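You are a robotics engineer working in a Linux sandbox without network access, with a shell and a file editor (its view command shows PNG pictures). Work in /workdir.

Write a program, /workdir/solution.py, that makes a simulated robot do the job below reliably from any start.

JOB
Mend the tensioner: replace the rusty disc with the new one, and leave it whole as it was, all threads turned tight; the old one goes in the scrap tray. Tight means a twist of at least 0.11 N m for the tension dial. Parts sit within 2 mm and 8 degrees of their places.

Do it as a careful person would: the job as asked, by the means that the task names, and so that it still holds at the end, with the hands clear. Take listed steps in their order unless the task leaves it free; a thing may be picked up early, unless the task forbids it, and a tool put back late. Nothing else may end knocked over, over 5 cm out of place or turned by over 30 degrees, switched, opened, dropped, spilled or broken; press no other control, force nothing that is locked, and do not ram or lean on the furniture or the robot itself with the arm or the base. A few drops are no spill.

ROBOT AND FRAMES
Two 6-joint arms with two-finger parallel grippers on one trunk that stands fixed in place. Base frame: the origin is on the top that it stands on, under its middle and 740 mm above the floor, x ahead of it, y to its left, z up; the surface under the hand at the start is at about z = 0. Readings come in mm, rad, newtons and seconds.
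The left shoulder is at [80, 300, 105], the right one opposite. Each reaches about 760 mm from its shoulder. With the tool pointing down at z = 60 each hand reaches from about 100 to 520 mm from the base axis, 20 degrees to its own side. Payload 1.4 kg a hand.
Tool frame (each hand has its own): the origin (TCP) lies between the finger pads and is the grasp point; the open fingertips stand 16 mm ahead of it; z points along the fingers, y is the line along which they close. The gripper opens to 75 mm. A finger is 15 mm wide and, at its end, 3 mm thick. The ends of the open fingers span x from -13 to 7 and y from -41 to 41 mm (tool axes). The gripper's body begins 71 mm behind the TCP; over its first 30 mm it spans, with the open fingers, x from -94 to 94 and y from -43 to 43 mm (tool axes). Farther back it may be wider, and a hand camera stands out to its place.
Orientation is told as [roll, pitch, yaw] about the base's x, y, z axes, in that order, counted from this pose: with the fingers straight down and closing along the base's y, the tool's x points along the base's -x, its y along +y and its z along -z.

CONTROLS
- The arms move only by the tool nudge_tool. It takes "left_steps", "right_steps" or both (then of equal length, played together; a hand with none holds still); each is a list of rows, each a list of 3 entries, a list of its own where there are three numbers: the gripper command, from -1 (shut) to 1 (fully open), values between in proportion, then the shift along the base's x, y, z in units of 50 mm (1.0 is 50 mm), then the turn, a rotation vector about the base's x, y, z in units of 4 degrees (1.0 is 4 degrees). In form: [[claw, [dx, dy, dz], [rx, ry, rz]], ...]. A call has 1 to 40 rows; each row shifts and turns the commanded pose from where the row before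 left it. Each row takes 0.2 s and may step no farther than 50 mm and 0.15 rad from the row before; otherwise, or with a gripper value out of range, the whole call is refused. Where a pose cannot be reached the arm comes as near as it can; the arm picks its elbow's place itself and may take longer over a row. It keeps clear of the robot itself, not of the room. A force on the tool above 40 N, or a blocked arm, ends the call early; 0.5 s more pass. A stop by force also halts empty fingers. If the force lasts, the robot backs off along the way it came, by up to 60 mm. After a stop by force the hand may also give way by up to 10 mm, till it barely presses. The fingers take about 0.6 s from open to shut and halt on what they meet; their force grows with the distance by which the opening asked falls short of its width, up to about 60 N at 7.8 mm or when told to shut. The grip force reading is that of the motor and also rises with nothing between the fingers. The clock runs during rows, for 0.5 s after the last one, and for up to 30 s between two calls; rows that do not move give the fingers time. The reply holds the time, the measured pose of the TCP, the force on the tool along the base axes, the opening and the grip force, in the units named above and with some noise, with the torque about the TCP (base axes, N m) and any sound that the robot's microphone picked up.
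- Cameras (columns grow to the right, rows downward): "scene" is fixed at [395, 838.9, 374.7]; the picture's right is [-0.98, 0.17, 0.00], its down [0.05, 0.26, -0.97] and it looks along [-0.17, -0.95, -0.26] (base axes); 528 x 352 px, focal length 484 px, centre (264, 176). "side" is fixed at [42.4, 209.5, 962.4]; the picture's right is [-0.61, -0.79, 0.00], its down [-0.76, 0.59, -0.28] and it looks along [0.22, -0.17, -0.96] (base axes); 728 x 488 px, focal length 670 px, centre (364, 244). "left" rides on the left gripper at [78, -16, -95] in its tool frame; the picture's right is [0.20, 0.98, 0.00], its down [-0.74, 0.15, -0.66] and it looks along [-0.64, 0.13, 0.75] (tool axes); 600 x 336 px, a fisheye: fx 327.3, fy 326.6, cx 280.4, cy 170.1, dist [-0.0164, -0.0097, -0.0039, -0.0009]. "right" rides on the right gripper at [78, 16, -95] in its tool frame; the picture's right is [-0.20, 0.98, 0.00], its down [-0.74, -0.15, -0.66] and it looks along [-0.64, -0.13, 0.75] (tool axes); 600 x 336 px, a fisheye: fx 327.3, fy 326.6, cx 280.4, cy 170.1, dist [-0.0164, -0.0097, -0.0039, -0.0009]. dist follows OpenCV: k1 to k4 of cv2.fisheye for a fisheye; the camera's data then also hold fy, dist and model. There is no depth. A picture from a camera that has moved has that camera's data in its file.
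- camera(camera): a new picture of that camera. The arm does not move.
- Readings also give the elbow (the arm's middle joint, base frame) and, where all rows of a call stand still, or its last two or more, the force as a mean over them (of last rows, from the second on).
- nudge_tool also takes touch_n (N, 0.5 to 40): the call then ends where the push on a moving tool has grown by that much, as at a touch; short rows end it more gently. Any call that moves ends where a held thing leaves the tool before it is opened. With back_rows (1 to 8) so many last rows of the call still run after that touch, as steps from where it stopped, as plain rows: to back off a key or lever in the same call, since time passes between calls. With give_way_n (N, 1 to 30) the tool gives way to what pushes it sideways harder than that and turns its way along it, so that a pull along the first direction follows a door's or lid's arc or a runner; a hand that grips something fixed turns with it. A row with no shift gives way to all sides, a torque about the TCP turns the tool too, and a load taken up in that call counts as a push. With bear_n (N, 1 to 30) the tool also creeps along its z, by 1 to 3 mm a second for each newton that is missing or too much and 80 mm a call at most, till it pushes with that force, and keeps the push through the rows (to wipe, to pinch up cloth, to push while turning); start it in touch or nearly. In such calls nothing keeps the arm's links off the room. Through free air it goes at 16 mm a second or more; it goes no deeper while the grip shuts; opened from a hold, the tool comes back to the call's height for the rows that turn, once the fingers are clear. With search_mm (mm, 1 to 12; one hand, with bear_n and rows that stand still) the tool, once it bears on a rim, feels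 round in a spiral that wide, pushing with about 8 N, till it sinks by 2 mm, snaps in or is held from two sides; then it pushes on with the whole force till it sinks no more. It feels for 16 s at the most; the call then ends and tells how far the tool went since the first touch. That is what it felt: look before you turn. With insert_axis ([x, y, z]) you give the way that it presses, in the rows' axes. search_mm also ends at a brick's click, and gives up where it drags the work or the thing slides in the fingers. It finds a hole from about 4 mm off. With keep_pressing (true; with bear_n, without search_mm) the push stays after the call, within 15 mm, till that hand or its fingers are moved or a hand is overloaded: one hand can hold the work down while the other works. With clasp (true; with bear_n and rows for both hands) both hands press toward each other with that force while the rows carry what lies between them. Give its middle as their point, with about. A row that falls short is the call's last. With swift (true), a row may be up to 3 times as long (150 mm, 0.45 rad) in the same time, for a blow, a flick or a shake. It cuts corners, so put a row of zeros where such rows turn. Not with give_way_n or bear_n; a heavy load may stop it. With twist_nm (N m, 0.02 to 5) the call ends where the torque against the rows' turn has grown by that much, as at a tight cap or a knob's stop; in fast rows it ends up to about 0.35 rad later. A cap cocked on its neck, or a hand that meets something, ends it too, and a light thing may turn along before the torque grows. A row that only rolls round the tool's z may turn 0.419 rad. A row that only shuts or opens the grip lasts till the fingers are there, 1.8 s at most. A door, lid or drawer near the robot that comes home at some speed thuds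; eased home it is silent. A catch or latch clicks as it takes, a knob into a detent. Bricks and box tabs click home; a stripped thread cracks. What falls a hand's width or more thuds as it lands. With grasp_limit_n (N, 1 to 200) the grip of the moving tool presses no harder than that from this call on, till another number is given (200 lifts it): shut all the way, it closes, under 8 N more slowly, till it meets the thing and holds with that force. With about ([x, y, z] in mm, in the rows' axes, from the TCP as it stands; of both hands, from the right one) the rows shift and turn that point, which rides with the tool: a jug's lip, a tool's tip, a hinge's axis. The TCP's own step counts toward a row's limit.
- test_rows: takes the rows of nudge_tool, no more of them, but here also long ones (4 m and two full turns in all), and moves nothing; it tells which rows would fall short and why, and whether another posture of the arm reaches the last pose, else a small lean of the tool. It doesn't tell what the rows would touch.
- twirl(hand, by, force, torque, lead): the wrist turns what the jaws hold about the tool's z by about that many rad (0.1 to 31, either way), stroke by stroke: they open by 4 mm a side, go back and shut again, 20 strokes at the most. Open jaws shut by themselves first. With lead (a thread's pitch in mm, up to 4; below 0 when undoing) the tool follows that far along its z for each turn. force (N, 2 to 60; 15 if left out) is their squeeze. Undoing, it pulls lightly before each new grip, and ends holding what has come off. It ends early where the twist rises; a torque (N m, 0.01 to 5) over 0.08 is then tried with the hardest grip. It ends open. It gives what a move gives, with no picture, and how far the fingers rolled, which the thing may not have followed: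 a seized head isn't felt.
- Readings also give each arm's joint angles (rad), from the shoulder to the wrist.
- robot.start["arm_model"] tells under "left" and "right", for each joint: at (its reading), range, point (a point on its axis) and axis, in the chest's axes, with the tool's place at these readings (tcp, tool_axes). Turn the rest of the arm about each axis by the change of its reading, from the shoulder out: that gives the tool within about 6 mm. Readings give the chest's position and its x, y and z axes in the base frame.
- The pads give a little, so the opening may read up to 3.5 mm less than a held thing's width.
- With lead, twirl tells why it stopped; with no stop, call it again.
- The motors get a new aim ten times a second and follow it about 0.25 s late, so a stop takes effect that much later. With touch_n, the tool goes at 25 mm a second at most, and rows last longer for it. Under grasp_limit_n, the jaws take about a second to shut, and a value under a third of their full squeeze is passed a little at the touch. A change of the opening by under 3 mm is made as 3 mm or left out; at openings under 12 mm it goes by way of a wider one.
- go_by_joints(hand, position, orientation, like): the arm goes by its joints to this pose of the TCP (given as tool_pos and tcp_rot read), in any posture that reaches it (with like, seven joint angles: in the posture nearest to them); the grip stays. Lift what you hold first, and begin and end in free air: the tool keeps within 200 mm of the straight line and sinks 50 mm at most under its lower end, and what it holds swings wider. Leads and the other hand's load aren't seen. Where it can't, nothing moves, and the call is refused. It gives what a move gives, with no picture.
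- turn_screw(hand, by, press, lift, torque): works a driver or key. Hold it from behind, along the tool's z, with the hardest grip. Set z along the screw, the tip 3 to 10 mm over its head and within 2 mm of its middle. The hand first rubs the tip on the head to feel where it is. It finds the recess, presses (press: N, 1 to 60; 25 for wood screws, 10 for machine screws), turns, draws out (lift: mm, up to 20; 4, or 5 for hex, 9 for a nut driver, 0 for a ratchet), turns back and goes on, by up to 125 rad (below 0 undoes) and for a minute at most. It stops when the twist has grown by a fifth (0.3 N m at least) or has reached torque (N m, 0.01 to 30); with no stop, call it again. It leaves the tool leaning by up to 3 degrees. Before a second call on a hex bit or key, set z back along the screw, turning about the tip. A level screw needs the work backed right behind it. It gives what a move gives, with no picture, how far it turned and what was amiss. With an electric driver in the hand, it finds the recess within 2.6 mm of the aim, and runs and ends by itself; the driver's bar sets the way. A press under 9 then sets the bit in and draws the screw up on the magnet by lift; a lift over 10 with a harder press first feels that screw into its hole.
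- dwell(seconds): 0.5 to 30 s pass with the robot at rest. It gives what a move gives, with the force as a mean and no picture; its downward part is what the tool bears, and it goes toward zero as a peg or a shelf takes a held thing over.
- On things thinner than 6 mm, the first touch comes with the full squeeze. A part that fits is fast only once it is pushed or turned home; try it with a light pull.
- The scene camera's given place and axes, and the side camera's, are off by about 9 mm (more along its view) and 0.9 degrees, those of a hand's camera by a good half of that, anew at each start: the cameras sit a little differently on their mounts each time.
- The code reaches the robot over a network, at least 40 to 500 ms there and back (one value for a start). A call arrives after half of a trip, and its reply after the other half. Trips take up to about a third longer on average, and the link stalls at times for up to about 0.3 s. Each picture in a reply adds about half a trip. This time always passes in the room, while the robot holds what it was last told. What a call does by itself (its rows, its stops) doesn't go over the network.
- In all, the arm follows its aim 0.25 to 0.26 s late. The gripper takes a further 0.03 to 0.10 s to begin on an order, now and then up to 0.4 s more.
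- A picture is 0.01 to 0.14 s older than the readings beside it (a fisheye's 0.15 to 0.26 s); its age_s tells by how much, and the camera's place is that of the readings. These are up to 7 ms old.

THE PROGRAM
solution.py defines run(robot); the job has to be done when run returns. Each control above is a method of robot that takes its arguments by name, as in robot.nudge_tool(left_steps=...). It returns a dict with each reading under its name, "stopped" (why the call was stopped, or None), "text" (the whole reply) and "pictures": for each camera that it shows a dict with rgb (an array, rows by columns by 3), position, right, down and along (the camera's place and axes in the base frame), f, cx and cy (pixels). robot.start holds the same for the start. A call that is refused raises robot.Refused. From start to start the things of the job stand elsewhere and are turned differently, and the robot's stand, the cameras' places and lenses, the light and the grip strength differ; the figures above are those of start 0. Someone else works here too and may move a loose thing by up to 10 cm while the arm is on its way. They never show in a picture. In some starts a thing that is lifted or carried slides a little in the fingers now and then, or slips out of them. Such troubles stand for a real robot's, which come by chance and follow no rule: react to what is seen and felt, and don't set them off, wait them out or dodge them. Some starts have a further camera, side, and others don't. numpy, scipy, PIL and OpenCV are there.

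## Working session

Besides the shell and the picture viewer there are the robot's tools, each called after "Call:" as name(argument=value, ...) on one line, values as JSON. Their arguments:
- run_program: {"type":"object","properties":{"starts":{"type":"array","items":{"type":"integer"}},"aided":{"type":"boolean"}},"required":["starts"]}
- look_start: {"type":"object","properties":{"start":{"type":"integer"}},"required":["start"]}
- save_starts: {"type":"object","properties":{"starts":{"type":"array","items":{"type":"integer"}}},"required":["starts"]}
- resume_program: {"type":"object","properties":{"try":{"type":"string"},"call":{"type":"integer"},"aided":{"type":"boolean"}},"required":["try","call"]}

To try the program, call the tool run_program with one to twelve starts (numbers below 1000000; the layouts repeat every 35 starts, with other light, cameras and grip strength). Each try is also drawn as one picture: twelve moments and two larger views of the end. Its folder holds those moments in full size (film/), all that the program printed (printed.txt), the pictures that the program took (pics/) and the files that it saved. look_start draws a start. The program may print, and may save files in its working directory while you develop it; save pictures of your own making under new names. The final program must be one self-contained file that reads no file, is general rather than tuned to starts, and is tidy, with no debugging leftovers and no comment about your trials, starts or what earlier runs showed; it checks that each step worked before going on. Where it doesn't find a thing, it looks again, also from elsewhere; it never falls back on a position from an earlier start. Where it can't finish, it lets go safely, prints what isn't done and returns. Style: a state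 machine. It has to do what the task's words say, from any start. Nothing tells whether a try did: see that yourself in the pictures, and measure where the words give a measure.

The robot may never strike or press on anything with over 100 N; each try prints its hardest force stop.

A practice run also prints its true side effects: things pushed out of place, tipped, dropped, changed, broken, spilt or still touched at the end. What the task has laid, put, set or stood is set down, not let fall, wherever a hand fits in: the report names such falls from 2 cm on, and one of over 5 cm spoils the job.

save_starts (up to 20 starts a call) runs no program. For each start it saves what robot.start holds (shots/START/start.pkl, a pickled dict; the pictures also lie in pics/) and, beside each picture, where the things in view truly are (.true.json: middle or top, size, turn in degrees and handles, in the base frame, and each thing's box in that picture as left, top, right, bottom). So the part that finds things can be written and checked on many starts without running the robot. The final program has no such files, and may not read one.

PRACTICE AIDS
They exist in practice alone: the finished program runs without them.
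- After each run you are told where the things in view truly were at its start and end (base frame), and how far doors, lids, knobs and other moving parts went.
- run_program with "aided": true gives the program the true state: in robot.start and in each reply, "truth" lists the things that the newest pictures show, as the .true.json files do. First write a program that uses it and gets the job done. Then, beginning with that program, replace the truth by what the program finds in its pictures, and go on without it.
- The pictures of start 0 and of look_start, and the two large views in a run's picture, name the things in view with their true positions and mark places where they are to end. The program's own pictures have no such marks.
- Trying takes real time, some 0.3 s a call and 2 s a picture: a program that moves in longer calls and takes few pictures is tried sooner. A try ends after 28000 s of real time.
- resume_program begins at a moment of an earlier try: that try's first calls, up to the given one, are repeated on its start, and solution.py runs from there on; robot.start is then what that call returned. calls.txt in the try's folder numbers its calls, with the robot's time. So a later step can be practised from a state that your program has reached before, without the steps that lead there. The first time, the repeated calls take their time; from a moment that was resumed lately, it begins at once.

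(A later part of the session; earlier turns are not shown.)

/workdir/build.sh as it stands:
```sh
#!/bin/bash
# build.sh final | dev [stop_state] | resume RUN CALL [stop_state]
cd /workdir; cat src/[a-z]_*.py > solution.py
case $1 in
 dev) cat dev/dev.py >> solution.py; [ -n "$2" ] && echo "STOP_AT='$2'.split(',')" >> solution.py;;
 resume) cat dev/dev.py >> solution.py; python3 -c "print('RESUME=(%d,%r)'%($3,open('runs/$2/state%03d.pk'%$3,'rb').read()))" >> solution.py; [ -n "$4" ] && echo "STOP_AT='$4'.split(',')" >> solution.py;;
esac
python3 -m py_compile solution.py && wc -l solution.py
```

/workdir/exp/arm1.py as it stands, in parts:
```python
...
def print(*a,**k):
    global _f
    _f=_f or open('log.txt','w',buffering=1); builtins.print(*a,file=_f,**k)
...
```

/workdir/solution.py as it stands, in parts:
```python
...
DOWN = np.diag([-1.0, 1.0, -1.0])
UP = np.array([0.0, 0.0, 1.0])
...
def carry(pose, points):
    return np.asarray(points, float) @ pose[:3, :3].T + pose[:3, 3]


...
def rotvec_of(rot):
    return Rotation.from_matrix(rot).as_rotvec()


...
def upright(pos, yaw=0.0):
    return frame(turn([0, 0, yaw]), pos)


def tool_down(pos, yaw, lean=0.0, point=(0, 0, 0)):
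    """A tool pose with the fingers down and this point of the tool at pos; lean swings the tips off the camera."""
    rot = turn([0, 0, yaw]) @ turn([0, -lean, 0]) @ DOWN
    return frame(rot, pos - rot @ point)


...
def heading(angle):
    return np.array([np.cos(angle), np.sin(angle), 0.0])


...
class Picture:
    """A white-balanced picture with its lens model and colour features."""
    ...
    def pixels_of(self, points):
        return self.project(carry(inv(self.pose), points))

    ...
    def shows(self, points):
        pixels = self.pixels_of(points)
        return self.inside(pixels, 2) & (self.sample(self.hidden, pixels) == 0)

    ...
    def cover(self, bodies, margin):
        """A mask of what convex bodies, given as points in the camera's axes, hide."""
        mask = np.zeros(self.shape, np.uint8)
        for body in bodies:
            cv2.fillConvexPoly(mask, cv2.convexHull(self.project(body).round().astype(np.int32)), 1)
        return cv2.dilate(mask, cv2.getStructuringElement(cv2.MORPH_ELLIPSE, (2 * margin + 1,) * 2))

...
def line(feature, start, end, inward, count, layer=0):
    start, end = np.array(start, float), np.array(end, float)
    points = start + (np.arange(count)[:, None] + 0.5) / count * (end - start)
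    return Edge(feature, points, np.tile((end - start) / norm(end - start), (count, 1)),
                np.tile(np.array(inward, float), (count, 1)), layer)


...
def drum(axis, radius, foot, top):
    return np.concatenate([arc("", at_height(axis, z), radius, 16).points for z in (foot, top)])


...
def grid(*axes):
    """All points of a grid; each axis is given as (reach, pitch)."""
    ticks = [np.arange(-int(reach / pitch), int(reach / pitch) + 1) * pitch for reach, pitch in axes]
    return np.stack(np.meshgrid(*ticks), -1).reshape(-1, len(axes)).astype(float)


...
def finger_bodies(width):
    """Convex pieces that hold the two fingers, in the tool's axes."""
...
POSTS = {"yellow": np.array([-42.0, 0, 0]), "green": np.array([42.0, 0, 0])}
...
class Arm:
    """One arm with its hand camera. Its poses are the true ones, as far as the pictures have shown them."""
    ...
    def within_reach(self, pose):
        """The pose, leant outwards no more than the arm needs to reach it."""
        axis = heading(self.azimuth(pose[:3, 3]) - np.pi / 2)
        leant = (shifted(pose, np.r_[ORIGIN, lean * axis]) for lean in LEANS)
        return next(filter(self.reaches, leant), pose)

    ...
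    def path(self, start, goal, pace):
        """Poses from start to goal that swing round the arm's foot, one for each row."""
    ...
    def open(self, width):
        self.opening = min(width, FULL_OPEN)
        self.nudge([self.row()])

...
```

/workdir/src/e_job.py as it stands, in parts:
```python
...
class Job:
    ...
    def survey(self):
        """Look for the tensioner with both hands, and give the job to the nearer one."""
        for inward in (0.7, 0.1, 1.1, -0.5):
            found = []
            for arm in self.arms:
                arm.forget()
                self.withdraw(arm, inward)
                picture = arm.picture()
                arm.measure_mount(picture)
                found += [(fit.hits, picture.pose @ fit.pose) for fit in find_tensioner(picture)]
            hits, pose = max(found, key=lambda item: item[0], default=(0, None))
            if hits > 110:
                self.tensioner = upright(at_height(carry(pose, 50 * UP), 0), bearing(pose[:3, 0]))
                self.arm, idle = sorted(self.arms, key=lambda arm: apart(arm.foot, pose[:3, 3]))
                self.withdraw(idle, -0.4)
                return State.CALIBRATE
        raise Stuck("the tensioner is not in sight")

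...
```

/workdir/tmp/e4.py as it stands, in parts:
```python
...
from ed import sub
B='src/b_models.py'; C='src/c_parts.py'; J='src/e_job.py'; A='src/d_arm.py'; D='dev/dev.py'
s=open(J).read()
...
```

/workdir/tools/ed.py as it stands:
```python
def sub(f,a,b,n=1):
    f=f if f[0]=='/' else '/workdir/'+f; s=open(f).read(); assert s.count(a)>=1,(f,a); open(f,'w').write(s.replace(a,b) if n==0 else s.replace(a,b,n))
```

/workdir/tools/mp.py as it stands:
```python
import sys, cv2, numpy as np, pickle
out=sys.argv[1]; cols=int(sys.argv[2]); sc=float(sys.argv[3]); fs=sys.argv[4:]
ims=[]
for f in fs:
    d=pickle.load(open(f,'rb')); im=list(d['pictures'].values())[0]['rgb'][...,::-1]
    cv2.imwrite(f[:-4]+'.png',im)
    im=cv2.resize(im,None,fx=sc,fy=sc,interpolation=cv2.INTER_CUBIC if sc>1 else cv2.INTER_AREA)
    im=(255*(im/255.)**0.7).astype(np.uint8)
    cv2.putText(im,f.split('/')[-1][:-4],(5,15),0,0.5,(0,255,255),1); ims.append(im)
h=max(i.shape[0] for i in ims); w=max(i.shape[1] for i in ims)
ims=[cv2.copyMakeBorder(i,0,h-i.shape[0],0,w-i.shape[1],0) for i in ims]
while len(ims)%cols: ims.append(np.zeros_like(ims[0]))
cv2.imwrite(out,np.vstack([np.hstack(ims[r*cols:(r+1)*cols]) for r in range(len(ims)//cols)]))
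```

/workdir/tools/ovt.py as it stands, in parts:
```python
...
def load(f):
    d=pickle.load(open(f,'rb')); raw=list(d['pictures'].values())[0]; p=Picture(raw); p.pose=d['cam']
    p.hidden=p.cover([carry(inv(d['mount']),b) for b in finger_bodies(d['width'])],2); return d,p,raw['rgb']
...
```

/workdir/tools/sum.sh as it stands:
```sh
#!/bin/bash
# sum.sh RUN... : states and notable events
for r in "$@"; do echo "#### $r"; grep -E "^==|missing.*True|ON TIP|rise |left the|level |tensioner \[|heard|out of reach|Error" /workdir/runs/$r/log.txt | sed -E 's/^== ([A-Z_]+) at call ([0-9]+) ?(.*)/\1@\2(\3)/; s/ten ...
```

View /workdir/tmp/a.png

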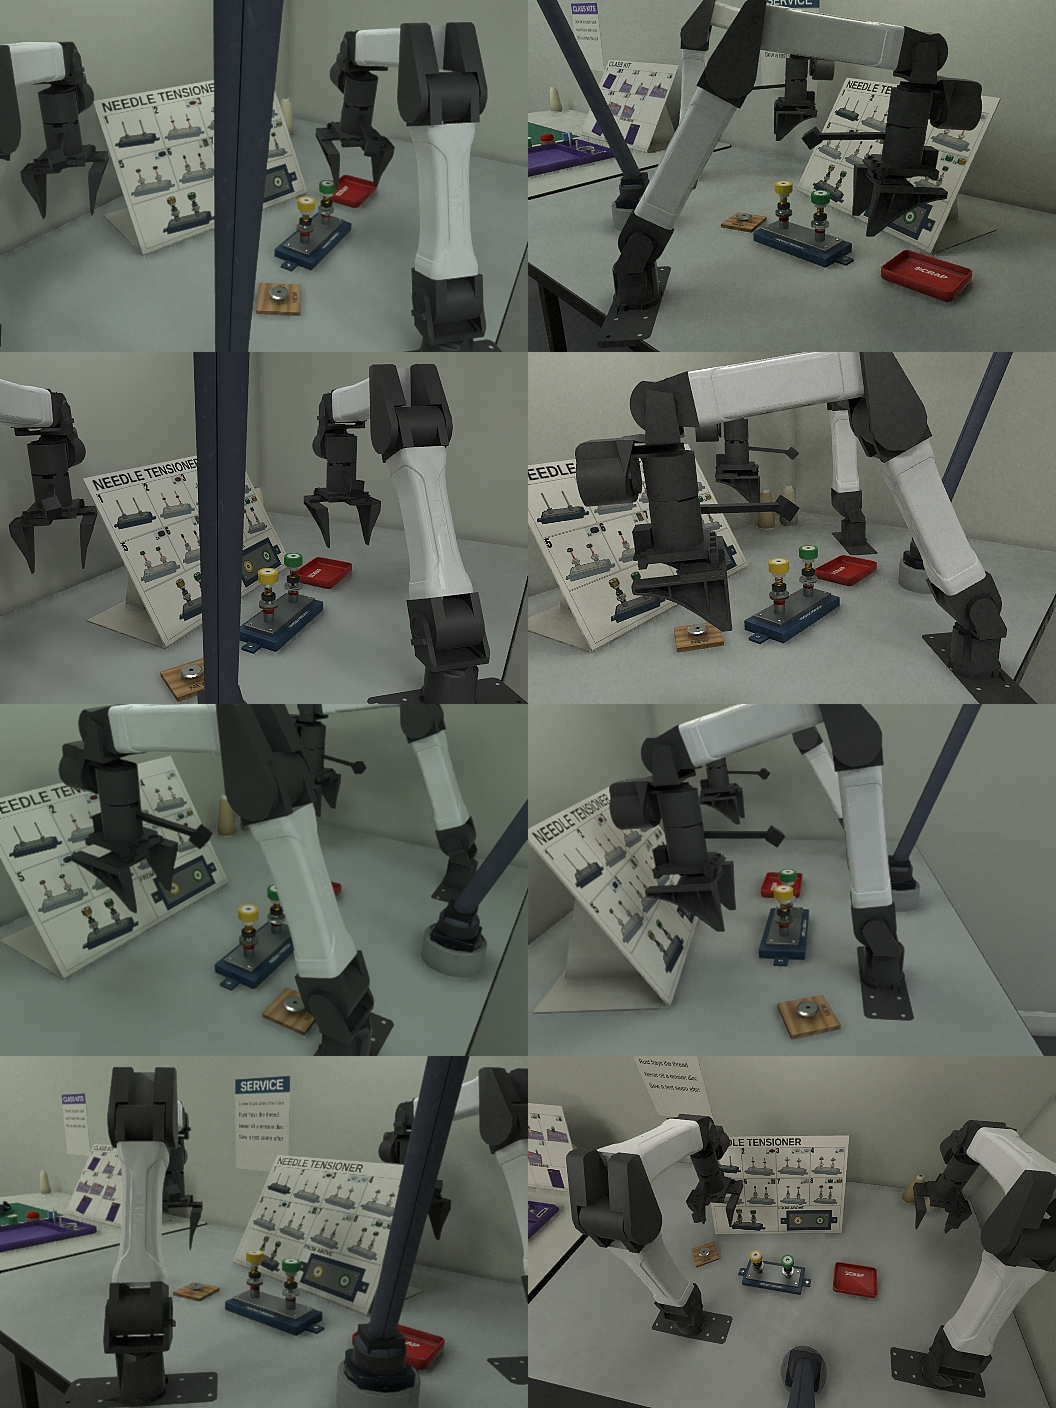

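```bash
cd /workdir && ./build.sh final && cat > tmp/sv.py <<'E'
import sys,pickle,json,glob; sys.path.insert(0,'/workdir')
from solution import *
class R: pass
seen={}
for s in range(35):
    r=R(); r.start=pickle.load(open(f'shots/{s}/start.pkl','rb'))
    if s==0: print(r.start.keys())
    for f in glob.glob(f'shots/{s}/pics/*.true.json')+glob.glob(f'shots/{s}/*.true.json'): print(f); break
    if s==0: break
E
python3 tmp/sv.py; ls shots/0 shots/0/pics; cat shots/0/pics/000_scene.json | head -30; grep -h "tensioner \[" runs/*/log.txt | cut -c1-70 | sort | uniq | head -50
```

```text
1436 solution.py
dict_keys(['stopped', 'text', 'time', 'left_tool_pos', 'left_tcp_rot', 'left_wrist_force', 'left_wrist_torque', 'left_grip_width', 'left_grip_force', 'left_joint angles', 'left_elbow', 'right_tool_pos', 'right_tcp_rot', 'right_wrist_force', 'right_wrist_torque', 'right_grip_width', 'right_grip_force', 'right_joint angles', 'right_elbow', 'chest position', 'chest axes', 'pictures', 'arm_model'])
shots/0:
pics
start.pkl

shots/0/pics:
000_left.json
000_left.png
000_right.json
000_right.png
000_scene.json
000_scene.png
000_side.json
000_side.png
{"position": [395.0, 838.9, 374.7], "right": [-0.9847, 0.1743, 0.0], "down": [0.0454, 0.2566, -0.9654], "along": [-0.1683, -0.9507, -0.2606], "f": 483.6, "cx": 264.0, "cy": 176.0, "age_s": 0.042}    tensioner [ 322.17 -134.12    0.  ] -42.68751295209948 yellow 46 l
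    tensioner [ 322.5 -133.8    0. ] -42.743455468359215 yellow 46 lea
    tensioner [ 325.75 -134.2     0.  ] -47.63178089504431 yellow 46 l
    tensioner [223.72 148.5    0.  ] -89.41579025796132 yellow 46 lean
    tensioner [232.   190.62   0.  ] -90.13608084833615 yellow 46 lean
    tensioner [239.27 -13.35   0.  ] 85.23619164362579 None None lean 
    tensioner [245.72   3.49   0.  ] 85.20439836476342 None None lean 
    tensioner [266.95  95.17   0.  ] -135.9182273915422 yellow 46 lean
    tensioner [269.69 121.34   0.  ] -91.24503724632255 yellow 46 lean
    tensioner [274.09 117.73   0.  ] -92.11242932887257 yellow 46 lean
    tensioner [274.25 168.96   0.  ] -89.7928889408688 yellow 46 lean 
    tensioner [274.82 116.81   0.  ] -87.98498503711531 yellow 46 lean
    tensioner [278.28  86.91   0.  ] -133.93227442157243 yellow 46 lea
    tensioner [278.9  122.97   0.  ] -91.08561852909745 yellow 46 lean
    tensioner [279.06 123.06   0.  ] -91.06660497718333 yellow 46 lean
    tensioner [279.19 184.29   0.  ] -93.18664568049125 yellow 46 lean
    tensioner [279.2  184.28   0.  ] -93.21939331964248 None None lean
    tensioner [279.2  184.31   0.  ] -93.23988925854657 yellow 46 lean
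    tensioner [279.27 184.42   0.  ] -93.12420105526422 yellow 46 lean
    tensioner [283.21  93.93   0.  ] -135.66204397332598 yellow 46 lea
```

```bash
cd /workdir && cat > tmp/sv.py <<'E'
import sys,pickle,json,glob; sys.path.insert(0,'/workdir')
from solution import *
class R: pass
r=R(); r.start=pickle.load(open(f'shots/11/start.pkl','rb'))
arms=[Arm(r,s) for s in('left','right')]
def vis(arm,inward,T,rad=175,z=170,lean=0.1):
    az=-np.sign(arm.foot[1])*inward
    pose=arm.within_reach(tool_down(arm.foot+rad*heading(az)+z*UP,az,lean))
    p=Picture(r.start['pictures'][arm.side]); p.pose=pose@arm.mount
    p.hidden=p.cover([carry(inv(arm.mount),b) for b in finger_bodies(75)],2)
    out=[]
    for t in T:
        out.append(all(p.shows(carry(t,drum(POSTS[c],16,100,114))).mean()>0.7 for c in POSTS) and p.shows(carry(t,grid((85,17),(40,20),(0,1))+16*UP)).mean()>0.6)
    return np.array(out)
L=[(309,132,-135),(275,162,-90),(275,212,-90),(225,212,-90),(292,-115,-45),(292,-115,-135)]
T=[upright(np.array([x,y,0.])+42*heading(np.radians(a)),np.radians(a)) for x,y,a in L]
for cfg in ((175,170,0.1),(150,200,0.2),(130,220,0.3),(175,230,0.3)):
  print(cfg, [round(np.degrees(norm(rotvec_of(arms[0].within_reach(tool_down(arms[0].foot+cfg[0]*heading(0)+cfg[1]*UP,0,cfg[2]))[:3,:3]@DOWN.T))))])
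  for inw in np.arange(-0.5,1.35,0.15):
    print('%.2f'%inw, *[''.join('X' if v else '.' for v in vis(a,inw,T,*cfg)) for a in arms])
E
python3 tmp/sv.py
```

```text
(175, 170, 0.1) [6]
-0.50 ...... ......
-0.35 ...... ......
-0.20 ...... ......
-0.05 ..X... ....XX
0.10 XX.... .....X
0.25 ..XX.. ......
0.40 ...XX. XX....
0.55 ..X... ...XXX
0.70 .X.X.. .....X
0.85 ..XX.. .....X
1.00 ...XX. XXX...
1.15 ....XX XXXX..
1.30 ..XX.X ..XXXX
(150, 200, 0.2) [15]
-0.50 ...... ......
-0.35 ...... ......
-0.20 ...... ....X.
-0.05 .XX... ....X.
0.10 XXX... .....X
0.25 XXXX.. X...XX
0.40 ...XX. XXX...
0.55 ..XX.X .XXXXX
0.70 .XXX.. .....X
0.85 XXXX.. .....X
1.00 ...XX. XXX...
1.15 X.XXXX XXXXXX
1.30 ..XXXX XXXXXX
(130, 220, 0.3) [24]
-0.50 ...... ......
-0.35 ...... ......
-0.20 ...... ......
-0.05 ...... ....X.
0.10 X..... ......
0.25 XXX.X. XX..X.
0.40 .XX.X. XXXX..
0.55 X.X.XX XXXXXX
0.70 .XXX.X ...XXX
0.85 XXXX.. ....XX
1.00 .XXXX. XXX.XX
1.15 X.XXXX XXXXXX
1.30 .XXXXX XXXXXX
(175, 230, 0.3) [21]
-0.50 ...... ......
-0.35 ...... ......
-0.20 ...... ......
-0.05 ...... ......
0.10 ...... ....X.
0.25 ...... X...X.
0.40 XX..X. XXX.X.
0.55 XXX.XX XXXXX.
0.70 XXX..X ..XXX.
0.85 XXX... ....XX
1.00 XXX.X. XXX.XX
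1.15 XXX.XX XXXXXX
1.30 XXX.XX XXXXX.
```

```bash
cd /workdir && cat tools/ed.py && python3 - <<'E'
import sys; sys.path.insert(0,'tools')
from ed import sub
sub('src/e_job.py','for inward in (0.7, 0.1, 1.1, -0.5):','for inward in (*np.arange(0.7, -0.6, -0.15), 0.85, 1.0, 1.15):')
E
./build.sh dev
```

```text
def sub(f,a,b,n=1):
    f=f if f[0]=='/' else '/workdir/'+f; s=open(f).read(); assert s.count(a)>=1,(f,a); open(f,'w').write(s.replace(a,b) if n==0 else s.replace(a,b,n))
1543 solution.py
```

Call:
run_program(starts=[11,2,3,5,7,8,9,10], aided=true)

```text
start 11: the program ran to its end; ended at 441 s after 348 calls; force stops 0; side effects: none; picture: runs/030_start11/film.png
truly, at the start (base frame, mm): 
truly, at the end (base frame, mm): 
Stopped in SCRAP: too many attempts
Not done: the rusty disc is not in the scrap tray; the stack is not built up with the new disc; the dial has not been turned tight.

start 2: the program ran to its end; ended at 689 s after 468 calls; force stops 0; side effects: none; picture: runs/030_start2/film.png
truly, at the start (base frame, mm): 
truly, at the end (base frame, mm): felt washer middle [309.0, 132.0, 44.0], turned -136.0 degrees; new disc middle [309.0, 132.0, 51.0], turned -163.0 degrees; disc middle [309.0, 132.0, 61.0], turned -137.0 degrees; release collar middle [309.0, 133.0, 70.0], turned -137.0 degrees; tension spring middle [309.0, 132.0, 82.0], turned -137.0 degrees; spring collar middle [309.0, 133.0, 94.0], turned -96.0 degrees; felt washer middle [250.0, 73.0, 44.0], turned -135.0 degrees; disc middle [250.0, 73.0, 51.0], turned -135.0 degrees; disc middle [250.0, 73.0, 61.0], turned -135.0 degrees; release collar middle [250.0, 73.0, 70.0], turned -135.0 degrees; tension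 spring middle [250.0, 73.0, 82.0], turned -135.0 degrees; spring collar middle [250.0, 73.0, 94.0], turned -135.0 degrees; tension dial middle [309.0, 132.0, 106.0], turned -73.0 degrees; tension dial middle [250.0, 73.0, 106.0], turned -135.0 degrees; rusty disc middle [138.0, -83.0, 9.0], turned 158.0 degrees; scrap tray top [138.0, -81.0, 4.0], turned -135.0 degrees
The tensioner is mended.

start 3: the program ran to its end; ended at 720 s after 473 calls; force stops 0; side effects: none; picture: runs/030_start3/film.png
truly, at the start (base frame, mm): 
truly, at the end (base frame, mm): 
The tensioner is mended.

start 5: the program ran to its end; ended at 827 s after 533 calls; force stops 0; side effects: none; picture: runs/030_start5/film.png
truly, at the start (base frame, mm): 
truly, at the end (base frame, mm): 
The tensioner is mended.

start 7: the program ran to its end; ended at 413 s after 245 calls; force stops 0; side effects: none; picture: runs/030_start7/film.png
truly, at the start (base frame, mm): felt washer middle [309.0, 132.0, 44.0], turned -135.0 degrees; new disc middle [427.0, 123.0, 13.0], turned -170.0 degrees; disc middle [309.0, 132.0, 61.0], turned -135.0 degrees; release collar middle [309.0, 132.0, 70.0], turned -135.0 degrees; tension spring middle [309.0, 132.0, 82.0], turned -135.0 degrees; spring collar middle [309.0, 132.0, 94.0], turned -135.0 degrees; felt washer middle [250.0, 73.0, 44.0], turned -135.0 degrees; disc middle [250.0, 73.0, 51.0], turned -135.0 degrees; disc middle [250.0, 73.0, 61.0], turned -135.0 degrees; release collar middle [250.0, 73.0, 70.0], turned -135.0 degrees; tension spring middle [250.0, 73.0, 82.0], turned -135.0 degrees; spring collar middle [250.0, 73.0, 94.0], turned -135.0 degrees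; tension dial middle [309.0, 132.0, 106.0], turned -135.0 degrees; tension dial middle [250.0, 73.0, 106.0], turned -135.0 degrees; rusty disc middle [309.0, 132.0, 51.0], turned -135.0 degrees; scrap tray top [138.0, -81.0, 4.0], turned -135.0 degrees
truly, at the end (base frame, mm): felt washer middle [309.0, 132.0, 44.0], turned -156.0 degrees; new disc middle [499.0, 395.0, 13.0], turned -145.0 degrees; disc middle [154.0, 163.0, 5.0], turned 142.0 degrees; release collar middle [229.0, 252.0, 4.0], turned -100.0 degrees; tension spring middle [371.0, 238.0, 8.0], turned -112.0 degrees; spring collar middle [204.0, 196.0, 4.0], turned -179.0 degrees; felt washer middle [250.0, 73.0, 44.0], turned -135.0 degrees; disc middle [250.0, 73.0, 51.0], turned -135.0 degrees; disc middle [250.0, 73.0, 61.0], turned -135.0 degrees; release collar middle [250.0, 73.0, 70.0], turned -135.0 degrees; tension spring middle [250.0, 73.0, 82.0], turned -135.0 degrees; spring collar middle [250.0, 73.0, 94.0], turned -135.0 degrees; tension dial middle [286.0, 250.0, 8.0], turned -42.0 degrees; tension dial middle [250.0, 73.0, 106.0], turned -135.0 degrees; rusty disc middle [138.0, -81.0, 9.0], turned 142.0 degrees; scrap tray top [138.0, -81.0, 4.0], turned -135.0 degrees
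Stopped in PICK: stopped in row 11 (left hand): the arm was blocked; the commanded pose is now the measured one
Not done: the stack is not built up with the new disc; the dial has not been turned tight.

start 8: the program ran to its end; ended at 814 s after 514 calls; force stops 0; side effects: none; picture: runs/030_start8/film.png
truly, at the start (base frame, mm): 
truly, at the end (base frame, mm): 
The tensioner is mended.

start 9: the program ran to its end; ended at 680 s after 454 calls; force stops 0; side effects: none; picture: runs/030_start9/film.png
truly, at the start (base frame, mm): felt washer middle [309.0, 132.0, 44.0], turned -135.0 degrees; new disc middle [269.0, 223.0, 13.0], turned -137.0 degrees; disc middle [309.0, 132.0, 61.0], turned -135.0 degrees; release collar middle [309.0, 132.0, 70.0], turned -135.0 degrees; tension spring middle [309.0, 132.0, 82.0], turned -135.0 degrees; spring collar middle [309.0, 132.0, 94.0], turned -135.0 degrees; disc middle [250.0, 73.0, 51.0], turned -135.0 degrees; disc middle [250.0, 73.0, 61.0], turned -135.0 degrees; release collar middle [250.0, 73.0, 70.0], turned -135.0 degrees; tension spring middle [250.0, 73.0, 82.0], turned -135.0 degrees; tension dial middle [309.0, 132.0, 106.0], turned -135.0 degrees; tension dial middle [250.0, 73.0, 106.0], turned -135.0 degrees; rusty disc middle [309.0, 132.0, 51.0], turned -135.0 degrees; scrap tray top [138.0, -81.0, 4.0], turned -135.0 degrees; spares rest middle [269.0, 223.0, 8.0], turned -137.0 degrees; thread cone middle [265.0, -477.0, 57.0], turned -135.0 degrees
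truly, at the end (base frame, mm): 
The tensioner is mended.

start 10: the program ran to its end; ended at 730 s after 475 calls; force stops 0; side effects: none; picture: runs/030_start10/film.png
truly, at the start (base frame, mm): 
truly, at the end (base frame, mm): felt washer middle [309.0, 132.0, 44.0], turned -141.0 degrees; new disc middle [309.0, 133.0, 51.0], turned -143.0 degrees; disc middle [309.0, 133.0, 61.0], turned -179.0 degrees; release collar middle [309.0, 133.0, 70.0], turned -157.0 degrees; tension spring middle [309.0, 133.0, 82.0], turned -141.0 degrees; spring collar middle [309.0, 133.0, 94.0], turned -136.0 degrees; felt washer middle [250.0, 73.0, 44.0], turned -135.0 degrees; disc middle [250.0, 73.0, 51.0], turned -135.0 degrees; disc middle [250.0, 73.0, 61.0], turned -135.0 degrees; release collar middle [250.0, 73.0, 70.0], turned -135.0 degrees; tension spring middle [250.0, 73.0, 82.0], turned -135.0 degrees; spring collar middle [250.0, 73.0, 94.0], turned -135.0 degrees; tension dial middle [309.0, 132.0, 106.0], turned -73.0 degrees; tension dial middle [250.0, 73.0, 106.0], turned -135.0 degrees; rusty disc middle [139.0, -86.0, 9.0], turned 155.0 degrees; scrap tray top [138.0, -81.0, 4.0], turned -135.0 degrees
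The tensioner is mended.
```

```bash
cd /workdir && tools/sum.sh 030_start7 030_start11; tail -42 runs/030_start7/log.txt | cut -c1-220
```

```text
#### 030_start7
SURVEY@0 CALIBRATE@5 lean 0.0 UNSCREW@21 PARK@78(dial) TAKE_OFF@86 PARK@97(spring collar) TAKE_OFF@105 PARK@116(spring) TAKE_OFF@124 PARK@137(release collar) TAKE_OFF@145 missing rusty disc True 12 0.0 SHAKE_OFF@157(upper disc) TAKE_OFF@159 missing rusty disc True 14 0.0 SHAKE_OFF@169(upper disc) TAKE_OFF@171 missing rusty disc True 13 0.0 SHAKE_OFF@188(upper disc) TAKE_OFF@190 PARK@201(upper disc) TAKE_OFF@209 SCRAP@220(rusty disc) SEARCH@231(new disc) PICK@237(new disc) LET_GO@239 RETREAT@239 
#### 030_start11
SURVEY@0 CALIBRATE@13 lean 0.06 UNSCREW@29 PARK@86(dial) TAKE_OFF@94 PARK@109(spring collar) TAKE_OFF@117 PARK@135(spring) TAKE_OFF@143 PARK@156(release collar) TAKE_OFF@164 missing rusty disc True 17 0.0 SHAKE_OFF@178(upper disc) TAKE_OFF@180 PARK@195(upper disc) TAKE_OFF@203 SCRAP@221(rusty disc) SCRAP@227(rusty disc) SCRAP@233(rusty disc) SCRAP@236(rusty disc) SCRAP@242(rusty disc) SCRAP@245(rusty disc) SCRAP@248(rusty disc) SCRAP@254(rusty disc) SCRAP@260(rusty disc) SCRAP@266(rusty disc) SCRAP@269(rusty disc) SCRAP@275(rusty disc) SCRAP@278(rusty disc) SCRAP@281(rusty disc) SCRAP@284(rusty disc) SCRAP@290(rusty disc) SCRAP@297(rusty disc) SCRAP@304(rusty disc) #309 w31.0 right hand out of reach, approached as far as the arm can:row 6 (row 6: the arm can't take that pose from this posture SCRAP@310(rusty disc) SCRAP@313(rusty disc) SCRAP@316(rusty disc) SCRAP@322(rusty disc) SCRAP@328(rusty disc) SCRAP@331(rusty disc) LET_GO@334(rusty disc) PARK@334(rusty disc) RETREAT@342 
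    #213 look tens 126 tcp-post [-1.44 -0.09 70.08] trim [1.2 0.6 0.2][ 0.  -0.1  0.2]
  #214 t372.4 l n3 [308.9 116.5  65.7] tilt [ 0.1 -0. ] F [0.2, -0.6, -0.5] Tz -0.01 w 47.6 touch_n=6.0 
    #215 look tens 120 tcp-post [ 0.67 -1.2  65.66] trim [ 0.4 -0.1  0.2][ 0.2 -0.1  0.1]
  #216 t374.4 l n1 [307.  115.4  65.1] tilt [-0.   0.1] F [0.4, -0.5, 0.9] Tz -0.01 w 31.1 grasp_limit_n=28.0 
    #217 look tens 121 tcp-post [ 0.31 -1.11 65.14] trim [1.2 0.2 0.3][ 0.1 -0.1  0.1] held 38/0.84 pt [ 0.92  0.03 19.07] rel [-0.41 -0.51 46.07]
  #218 t376.7 l n5 [308.6 116.5  89.4] tilt [-0.3  0.3] F [0.3, 0.0, -1.2] Tz -0.02 w 31.1 
    #219 look tens 143 tcp-post [ 0.63 -1.06 89.  ] trim [ 0.8 -0.4 -0.1][ 0.  -0.2 -0. ] held 39/0.87 pt [ 0.96  0.02 19.07] rel [-0.18 -0.42 69.94]
    missing felt washer False 0 0
  #220 t379.5 l n8 [308.1 117.4 135.8] tilt [ 0.1 -0.2] F [0.3, 0.3, -0.5] Tz -0.01 w 31.1 
== SCRAP at call 220 rusty disc
  #222 t383.0 l n12 [145.3 -59.9 152.1] tilt [ 0.1 -0.1] F [0.1, 0.0, -0.5] Tz 0.01 w 31.1 
    #223 look held 41/0.91 pt [ 0.9   0.08 19.07]
    stance [ 137.67 -104.63    5.56] [-20.   0.]
  #225 t385.8 l n6 [ 138.1 -106.1   86.7] tilt [ 0.1 -0.1] F [0.0, 0.9, -0.3] Tz -0.02 w 31.1 
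    #226 look held 45/1.00 pt [ 0.87  0.06 19.07]
  #227 t388.4 l n6 [ 138.6 -106.5   37.5] tilt [ 0.2 -0.2] F [0.4, 0.5, 0.1] Tz 0.01 w 31.1 
  #228 t390.4 l n14 [ 137.3 -103.4   27.5] tilt [0.  0.4] F [-0.1, 0.8, -0.3] Tz 0.03 w 31.1 touch_n=3.0 row 6 (left hand): the force on the tool changed by as much as w
  #229 t391.6 l n1 [ 137.6 -103.9   27.9] tilt [0.  0.3] F [-0.4, 0.2, -0.9] Tz 0.01 w 45.1 
  #230 t393.4 l n5 [ 138.7 -103.4   59. ] tilt [-0.1  0.6] F [0.2, 0.4, -0.9] Tz 0.02 w 45.1 
    stands [ 137.53 -102.43    8.4 ]
    #231 look
    missing rusty disc False 32 1.0
== SEARCH at call 231 new disc
  #233 t398.1 l n16 [392.7 133.4 150.5] tilt [ 0.8 -0.8] F [-0.6, 0.6, -0.9] Tz 0.0 w 74.9 
    #234 look
    find new disc [485.78 324.65   7.78] 22 -> None (33, 0.59)
    find new disc [415.67 106.5   -0.01] 150 -> None (14, 0.32)
  #236 t401.2 l n5 [379.8  92.1 151.1] tilt [ 2.4 -1.4] F [0.3, -0.2, 0.2] Tz -0.01 w 74.9 
    #237 look
    find new disc [487.47 322.09   7.78] 22 -> [490.32 324.34   7.75] (38, 0.68)
== PICK at call 237 new disc
    stance [490.32 324.34   7.75] [0. 0.]
  #239 t405.7 l n13 [497.  264.  114.2] tilt [7.4 0.3] F [1.2, -0.3, 0.0] Tz 0.0 w 52.1 row 11 (left hand): the arm was blocked; the commanded pose is n
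== LET_GO at call 239 
== RETREAT at call 239 
  #240 t406.7 l n1 [497.  263.9 114. ] tilt [7.3 0.3] F [0.2, -0.4, -0.5] Tz -0.01 w 52.1 
  #241 t408.3 l n4 [517.6 262.3 137.7] tilt [12.5  0. ] F [-2.6, -0.4, -3.0] Tz -0.01 w 51.8 
  #242 t411.5 l n12 [217.5 302.1 171.3] tilt [ 1.3 -0.2] F [0.4, -0.8, 0.1] Tz 0.01 w 74.9 
cpu 7.524296093
END scene [('felt washer', None), ('new disc', None), ('disc', None), ('release collar', None), ('tension spring', None), ('spring collar', None), ('felt washer', None), ('disc', None), ('disc', None), ('release collar',
END left [('felt washer', None), ('new disc', None), ('disc', None), ('release collar', None), ('tension spring', None), ('spring collar', None), ('felt washer', None), ('disc', None), ('disc', None), ('release collar', 
END side [('felt washer', None), ('new disc', None), ('disc', None), ('release collar', None), ('tension spring', None), ('spring collar', None), ('felt washer', None), ('disc', None), ('disc', None), ('release collar', 
```

View /workdir/runs/030_start7/film.png

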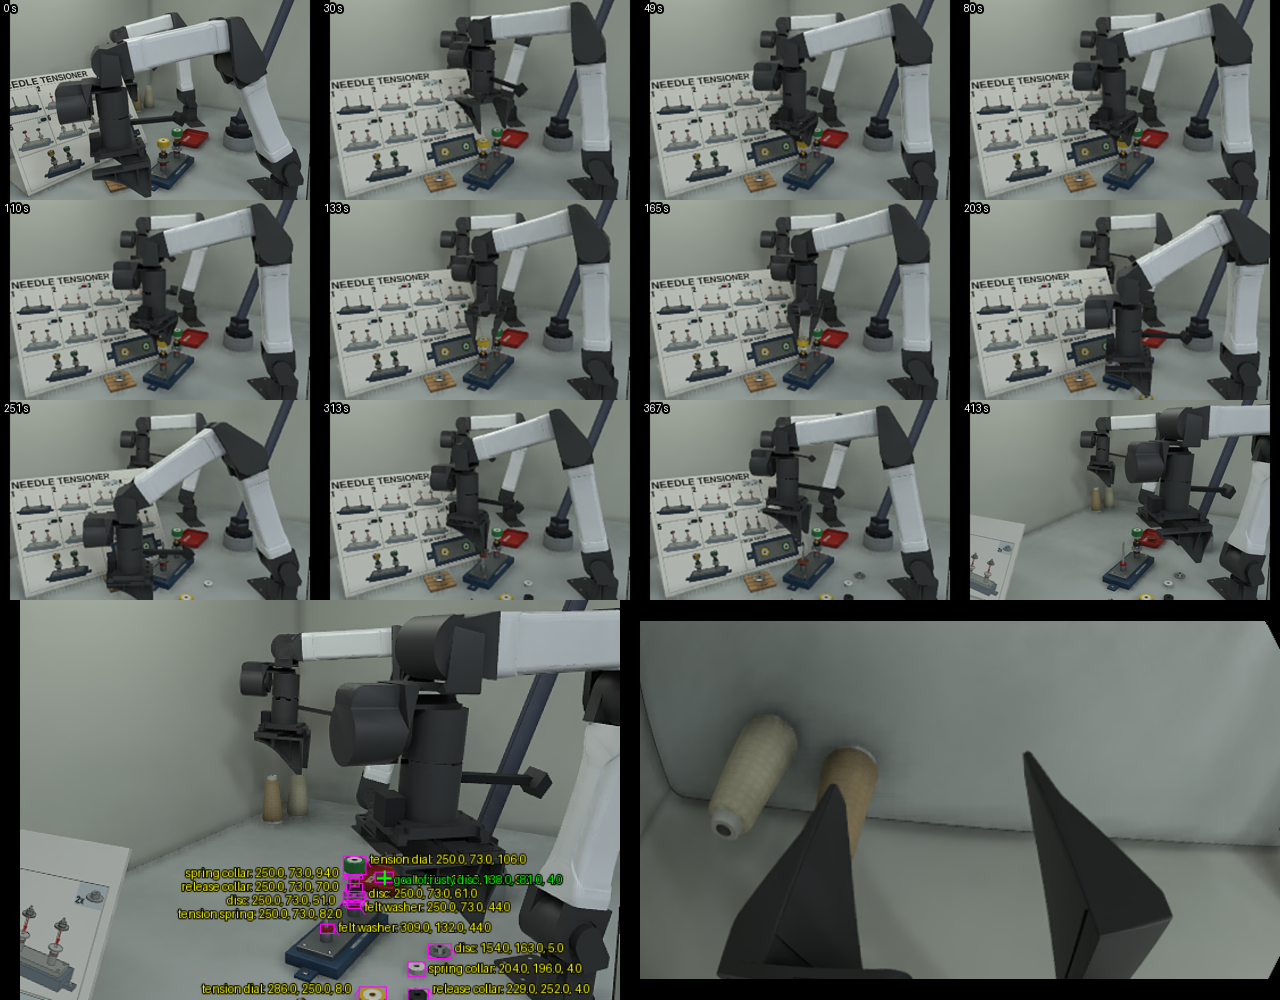

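```bash
cd /workdir && ls runs/030_start7/film runs/030_start7/pics | tail -22; python3 tools/mp.py tmp/a.png 2 1 runs/030_start7/{219,223,231,234,237}.pkl; python3 - <<'E'
import pickle
for c in (219,223,226,231,234,237):
    d=pickle.load(open(f'/workdir/runs/030_start7/{c}.pkl','rb'))
    print(c,[(t['name'],t.get('middle') or t.get('top') or t) for t in d['truth'] or [] if t['name'] in('new disc','spares rest') or 'board' in t['name']])
E
tail -14 runs/030_start7/calls.txt | cut -c1-200
```

```text
251_left.json
251_left.png
253_left.json
253_left.png
255_left.json
255_left.png
259_left.json
259_left.png
262_left.json
262_left.png
268_left.json
268_left.png
271_left.json
271_left.png
274_left.json
274_left.png
281_scene.json
281_scene.png
282_left.json
282_left.png
283_side.json
283_side.png
219 [('new disc', {'name': 'new disc', 'centre': [427.0, 123.0, 13.0], 'size': [32.0, 32.0, 10.0], 'yaw': -170.0, 'tilt': 180, 'foot_top_z': [8.0, 18.0]})]
223 [('new disc', {'name': 'new disc', 'centre': [427.0, 123.0, 13.0], 'size': [32.0, 32.0, 10.0], 'yaw': -170.0, 'tilt': 180, 'foot_top_z': [8.0, 18.0]})]
226 [('new disc', {'name': 'new disc', 'centre': [427.0, 123.0, 13.0], 'size': [32.0, 32.0, 10.0], 'yaw': -170.0, 'tilt': 180, 'foot_top_z': [8.0, 18.0]})]
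231 [('new disc', {'name': 'new disc', 'centre': [427.0, 123.0, 13.0], 'size': [32.0, 32.0, 10.0], 'yaw': -170.0, 'tilt': 180, 'foot_top_z': [8.0, 18.0]})]
234 [('new disc', {'name': 'new disc', 'centre': [495.0, 333.0, 13.0], 'size': [32.0, 32.0, 10.0], 'yaw': 180.0, 'tilt': 180, 'foot_top_z': [8.0, 18.0]})]
237 [('new disc', {'name': 'new disc', 'centre': [495.0, 334.0, 13.0], 'size': [32.0, 32.0, 10.0], 'yaw': 180.0, 'tilt': 180, 'foot_top_z': [8.0, 18.0]})]
232 394.1 s test_rows
233 398.1 s nudge_tool
234 398.4 s camera
235 399.3 s test_rows
236 401.2 s nudge_tool
237 401.5 s camera
238 401.9 s test_rows
239 405.7 s nudge_tool
240 406.7 s nudge_tool
241 408.3 s nudge_tool
242 411.5 s nudge_tool
243 411.8 s camera
244 412.2 s camera
245 412.6 s camera
```

View /workdir/tmp/a.png

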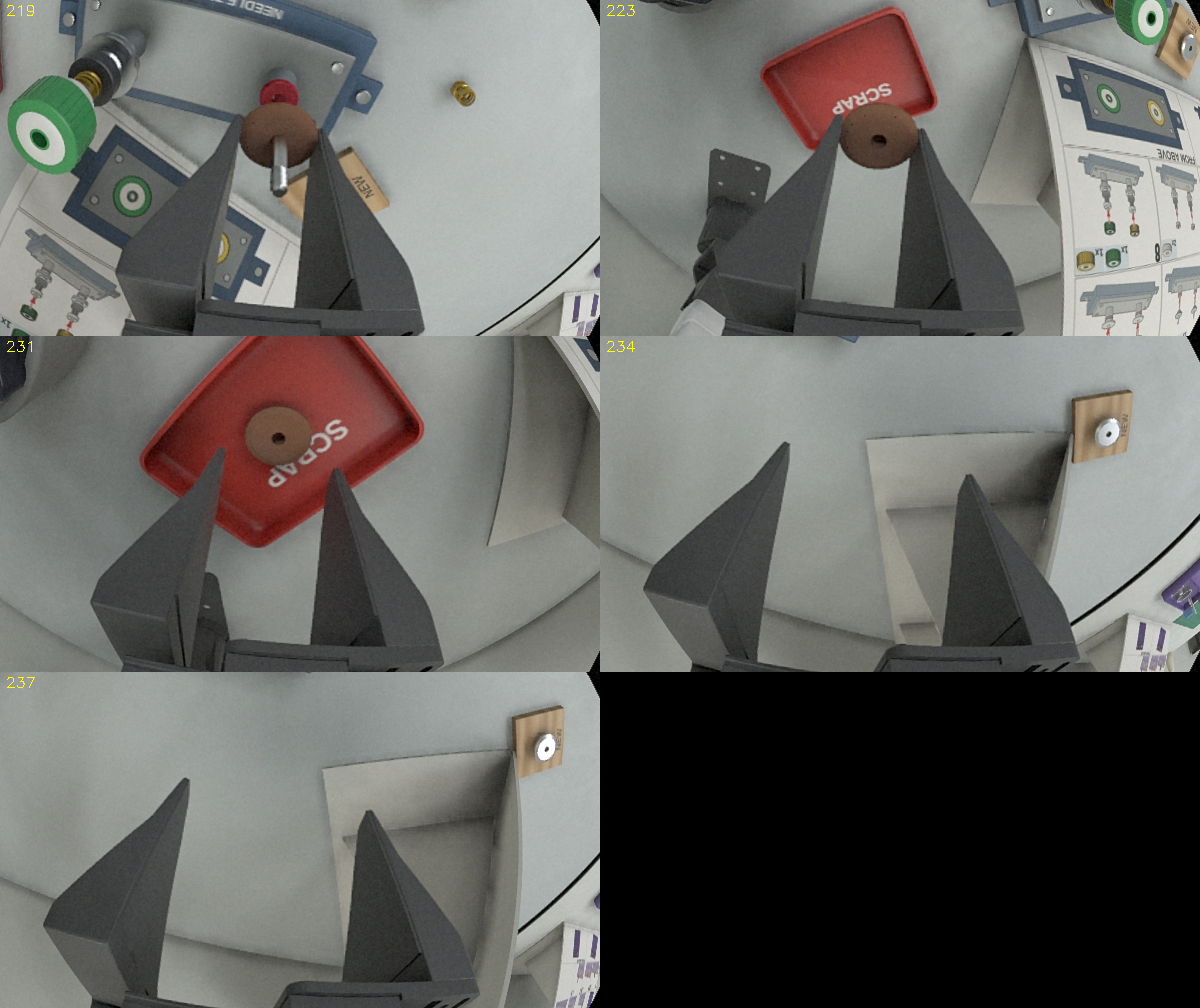

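```bash
cd /workdir && cat > tools/top.py <<'E'
import sys,pickle,glob; sys.path.insert(0,'/workdir')
from solution import *
def top(run,n=8,ext=((-330,330),(-260,300)),sc=0.62):
    fs=sorted(glob.glob(f'/workdir/runs/{run}/[0-9]*.pkl'))
    ds=[pickle.load(open(f,'rb')) for f in fs]
    W=[d['W'] for d in ds if d['W'] is not None][-1]
    ds=[d for d in ds if d['state'] in('UNSCREW','CALIBRATE','SCRAP')]
    ds=[d for d in ds if d['state']=='CALIBRATE'][-3:]+[d for d in ds if d['state']=='UNSCREW'][:1]+[d for d in ds if d['state']=='SCRAP'][:1]
    xs=np.arange(*ext[0],1/sc); ys=np.arange(*ext[1],1/sc)[::-1]
    P=carry(W,np.stack([*np.meshgrid(xs,ys),np.zeros((len(ys),len(xs)))],-1))
    out=np.zeros(P.shape[:2]+(3,),np.uint8)
    for d in ds[::-1]:
        data=list(d['pictures'].values())[0]; p=Picture(data); p.pose=d['cam']
        p.hidden=p.cover([carry(inv(d['mount']),b) for b in finger_bodies(d['width'])],4); p.hidden[295:]=1
        px=p.pixels_of(P).astype(np.float32); ok=p.shows(P)&(carry(inv(p.pose),P)[...,2]>0.45*norm(carry(inv(p.pose),P),axis=-1))
        im=cv2.remap(np.ascontiguousarray(data['rgb'][...,::-1]),px[...,0],px[...,1],cv2.INTER_LINEAR)
        out[ok]=im[ok]
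    for y in (105,): cv2.line(out,(0,int((ext[1][1]-y)*sc)),(out.shape[1],int((ext[1][1]-y)*sc)),(0,255,255),1)
    for x in (-200,-100,0,100,200): cv2.line(out,(int((x-ext[0][0])*sc),int((ext[1][1]-150)*sc)),(int((x-ext[0][0])*sc),int((ext[1][1]-100)*sc)),(0,255,255),1)
    for f in([80,300,0],[80,-300,0],[0,0,0]):
        q=carry(inv(W),f); cv2.circle(out,(int((q[0]-ext[0][0])*sc),int((ext[1][1]-q[1])*sc)),6,(255,0,255),-1)
    cv2.putText(out,run,(5,15),0,0.5,(0,255,255),1)
    return out
ims=[top(r) for r in sys.argv[2:]]
while len(ims)%4: ims.append(0*ims[0])
cv2.imwrite(sys.argv[1],np.vstack([np.hstack(ims[i:i+4]) for i in range(0,len(ims),4)]))
E
python3 tools/top.py tmp/a.png 030_start{2,3,5,7,8,9,10,11} 029_start{0,1,14,15,17} 028_start{34,4,6}
```

```text
(no output)
```

View /workdir/tmp/a.png

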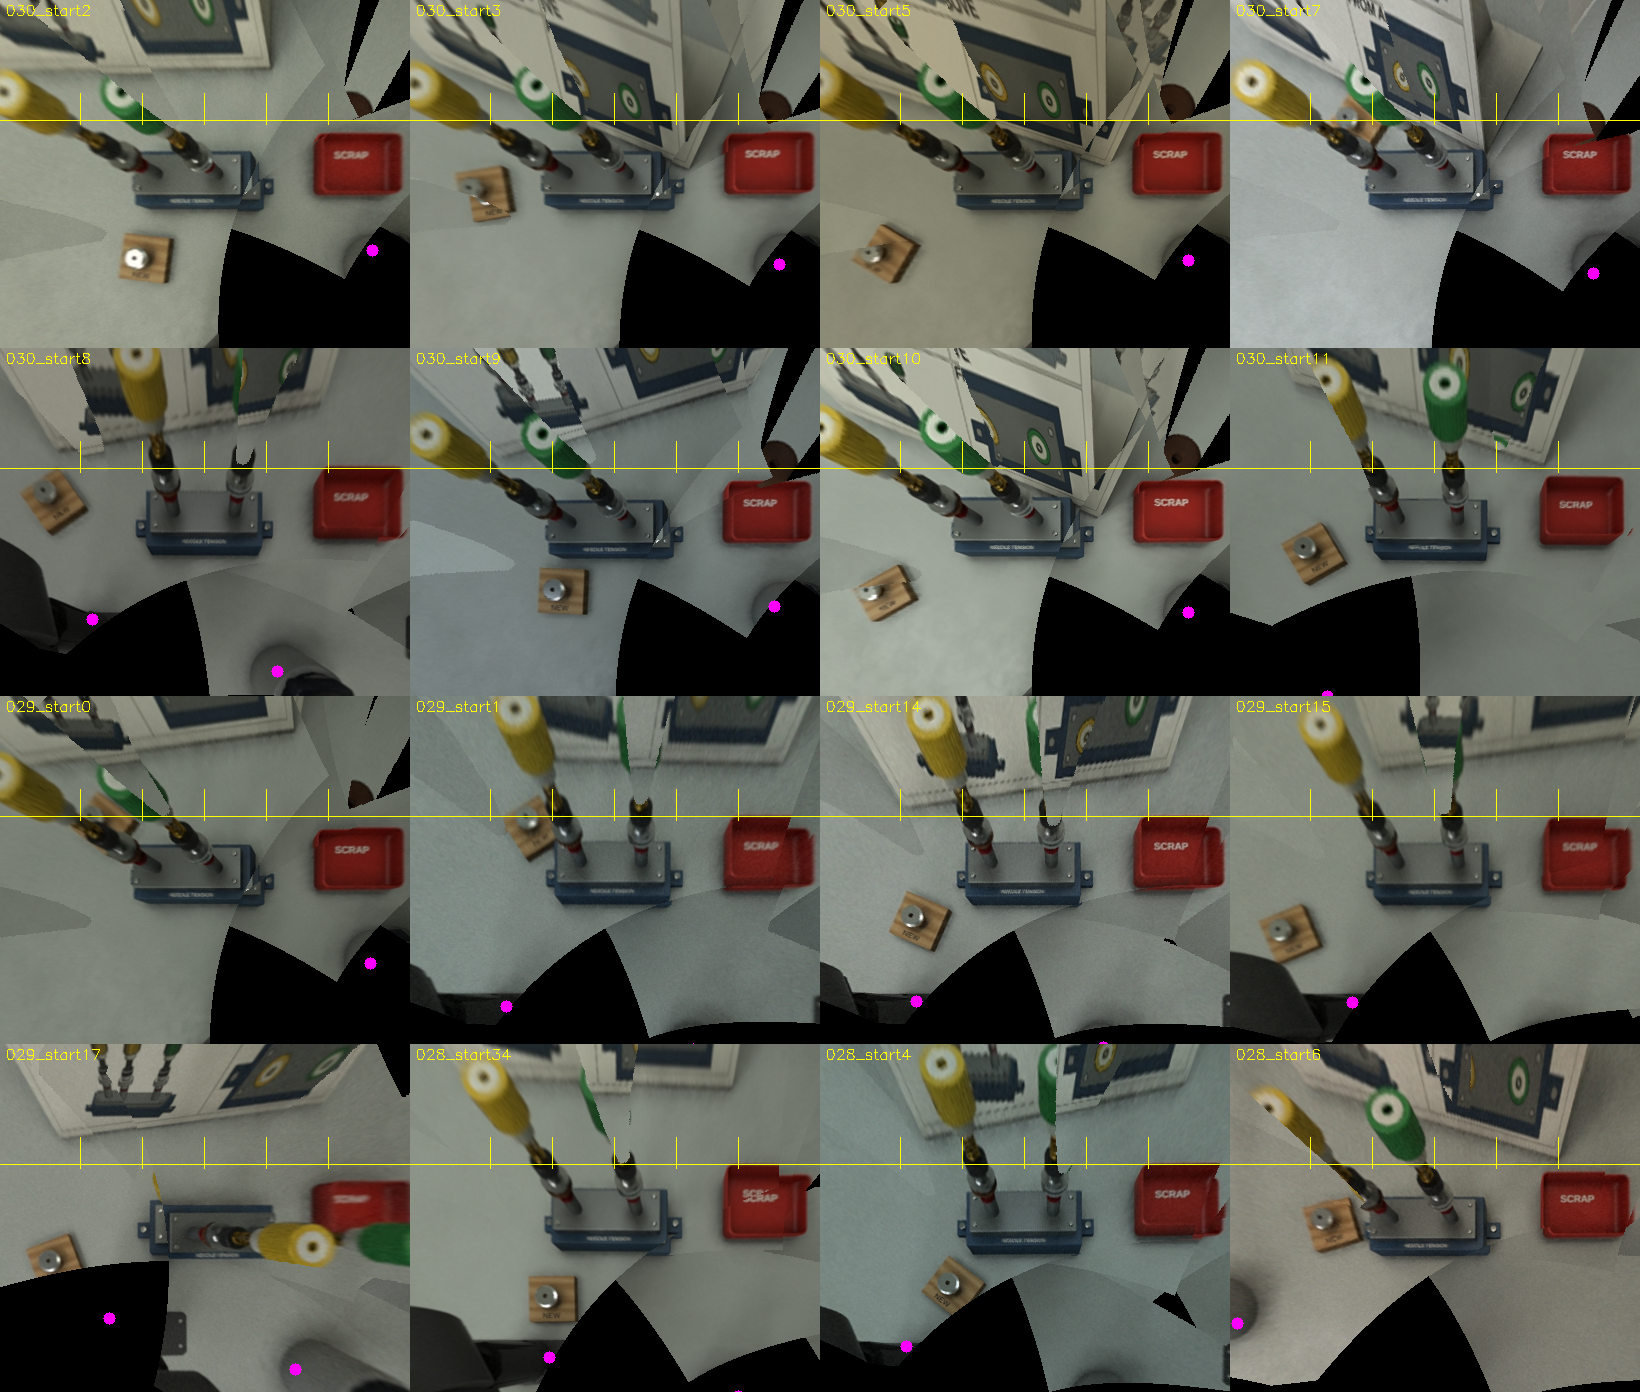

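```bash
cd /workdir && ls runs/030_start3/film; python3 - <<'E'
import cv2,numpy as np,glob
rows=[]
for s in (3,5,7,10):
    fs=sorted(glob.glob(f'runs/030_start{s}/film/*.png')); 
    ims=[cv2.imread(f'shots/{s}/pics/000_scene.png'),cv2.imread(fs[1]),cv2.imread(sorted(glob.glob(f'runs/030_start{s}/pics/*scene.png'))[-1])]
    rows.append(np.hstack([cv2.resize(i,(480,320)) for i in ims]))
cv2.imwrite('tmp/a.png',np.vstack(rows))
E
```

```text
00_0s.png
01_28s.png
02_67s.png
03_96s.png
04_139s.png
05_177s.png
06_246s.png
07_307s.png
08_429s.png
09_529s.png
10_692s.png
11_720s.png
```

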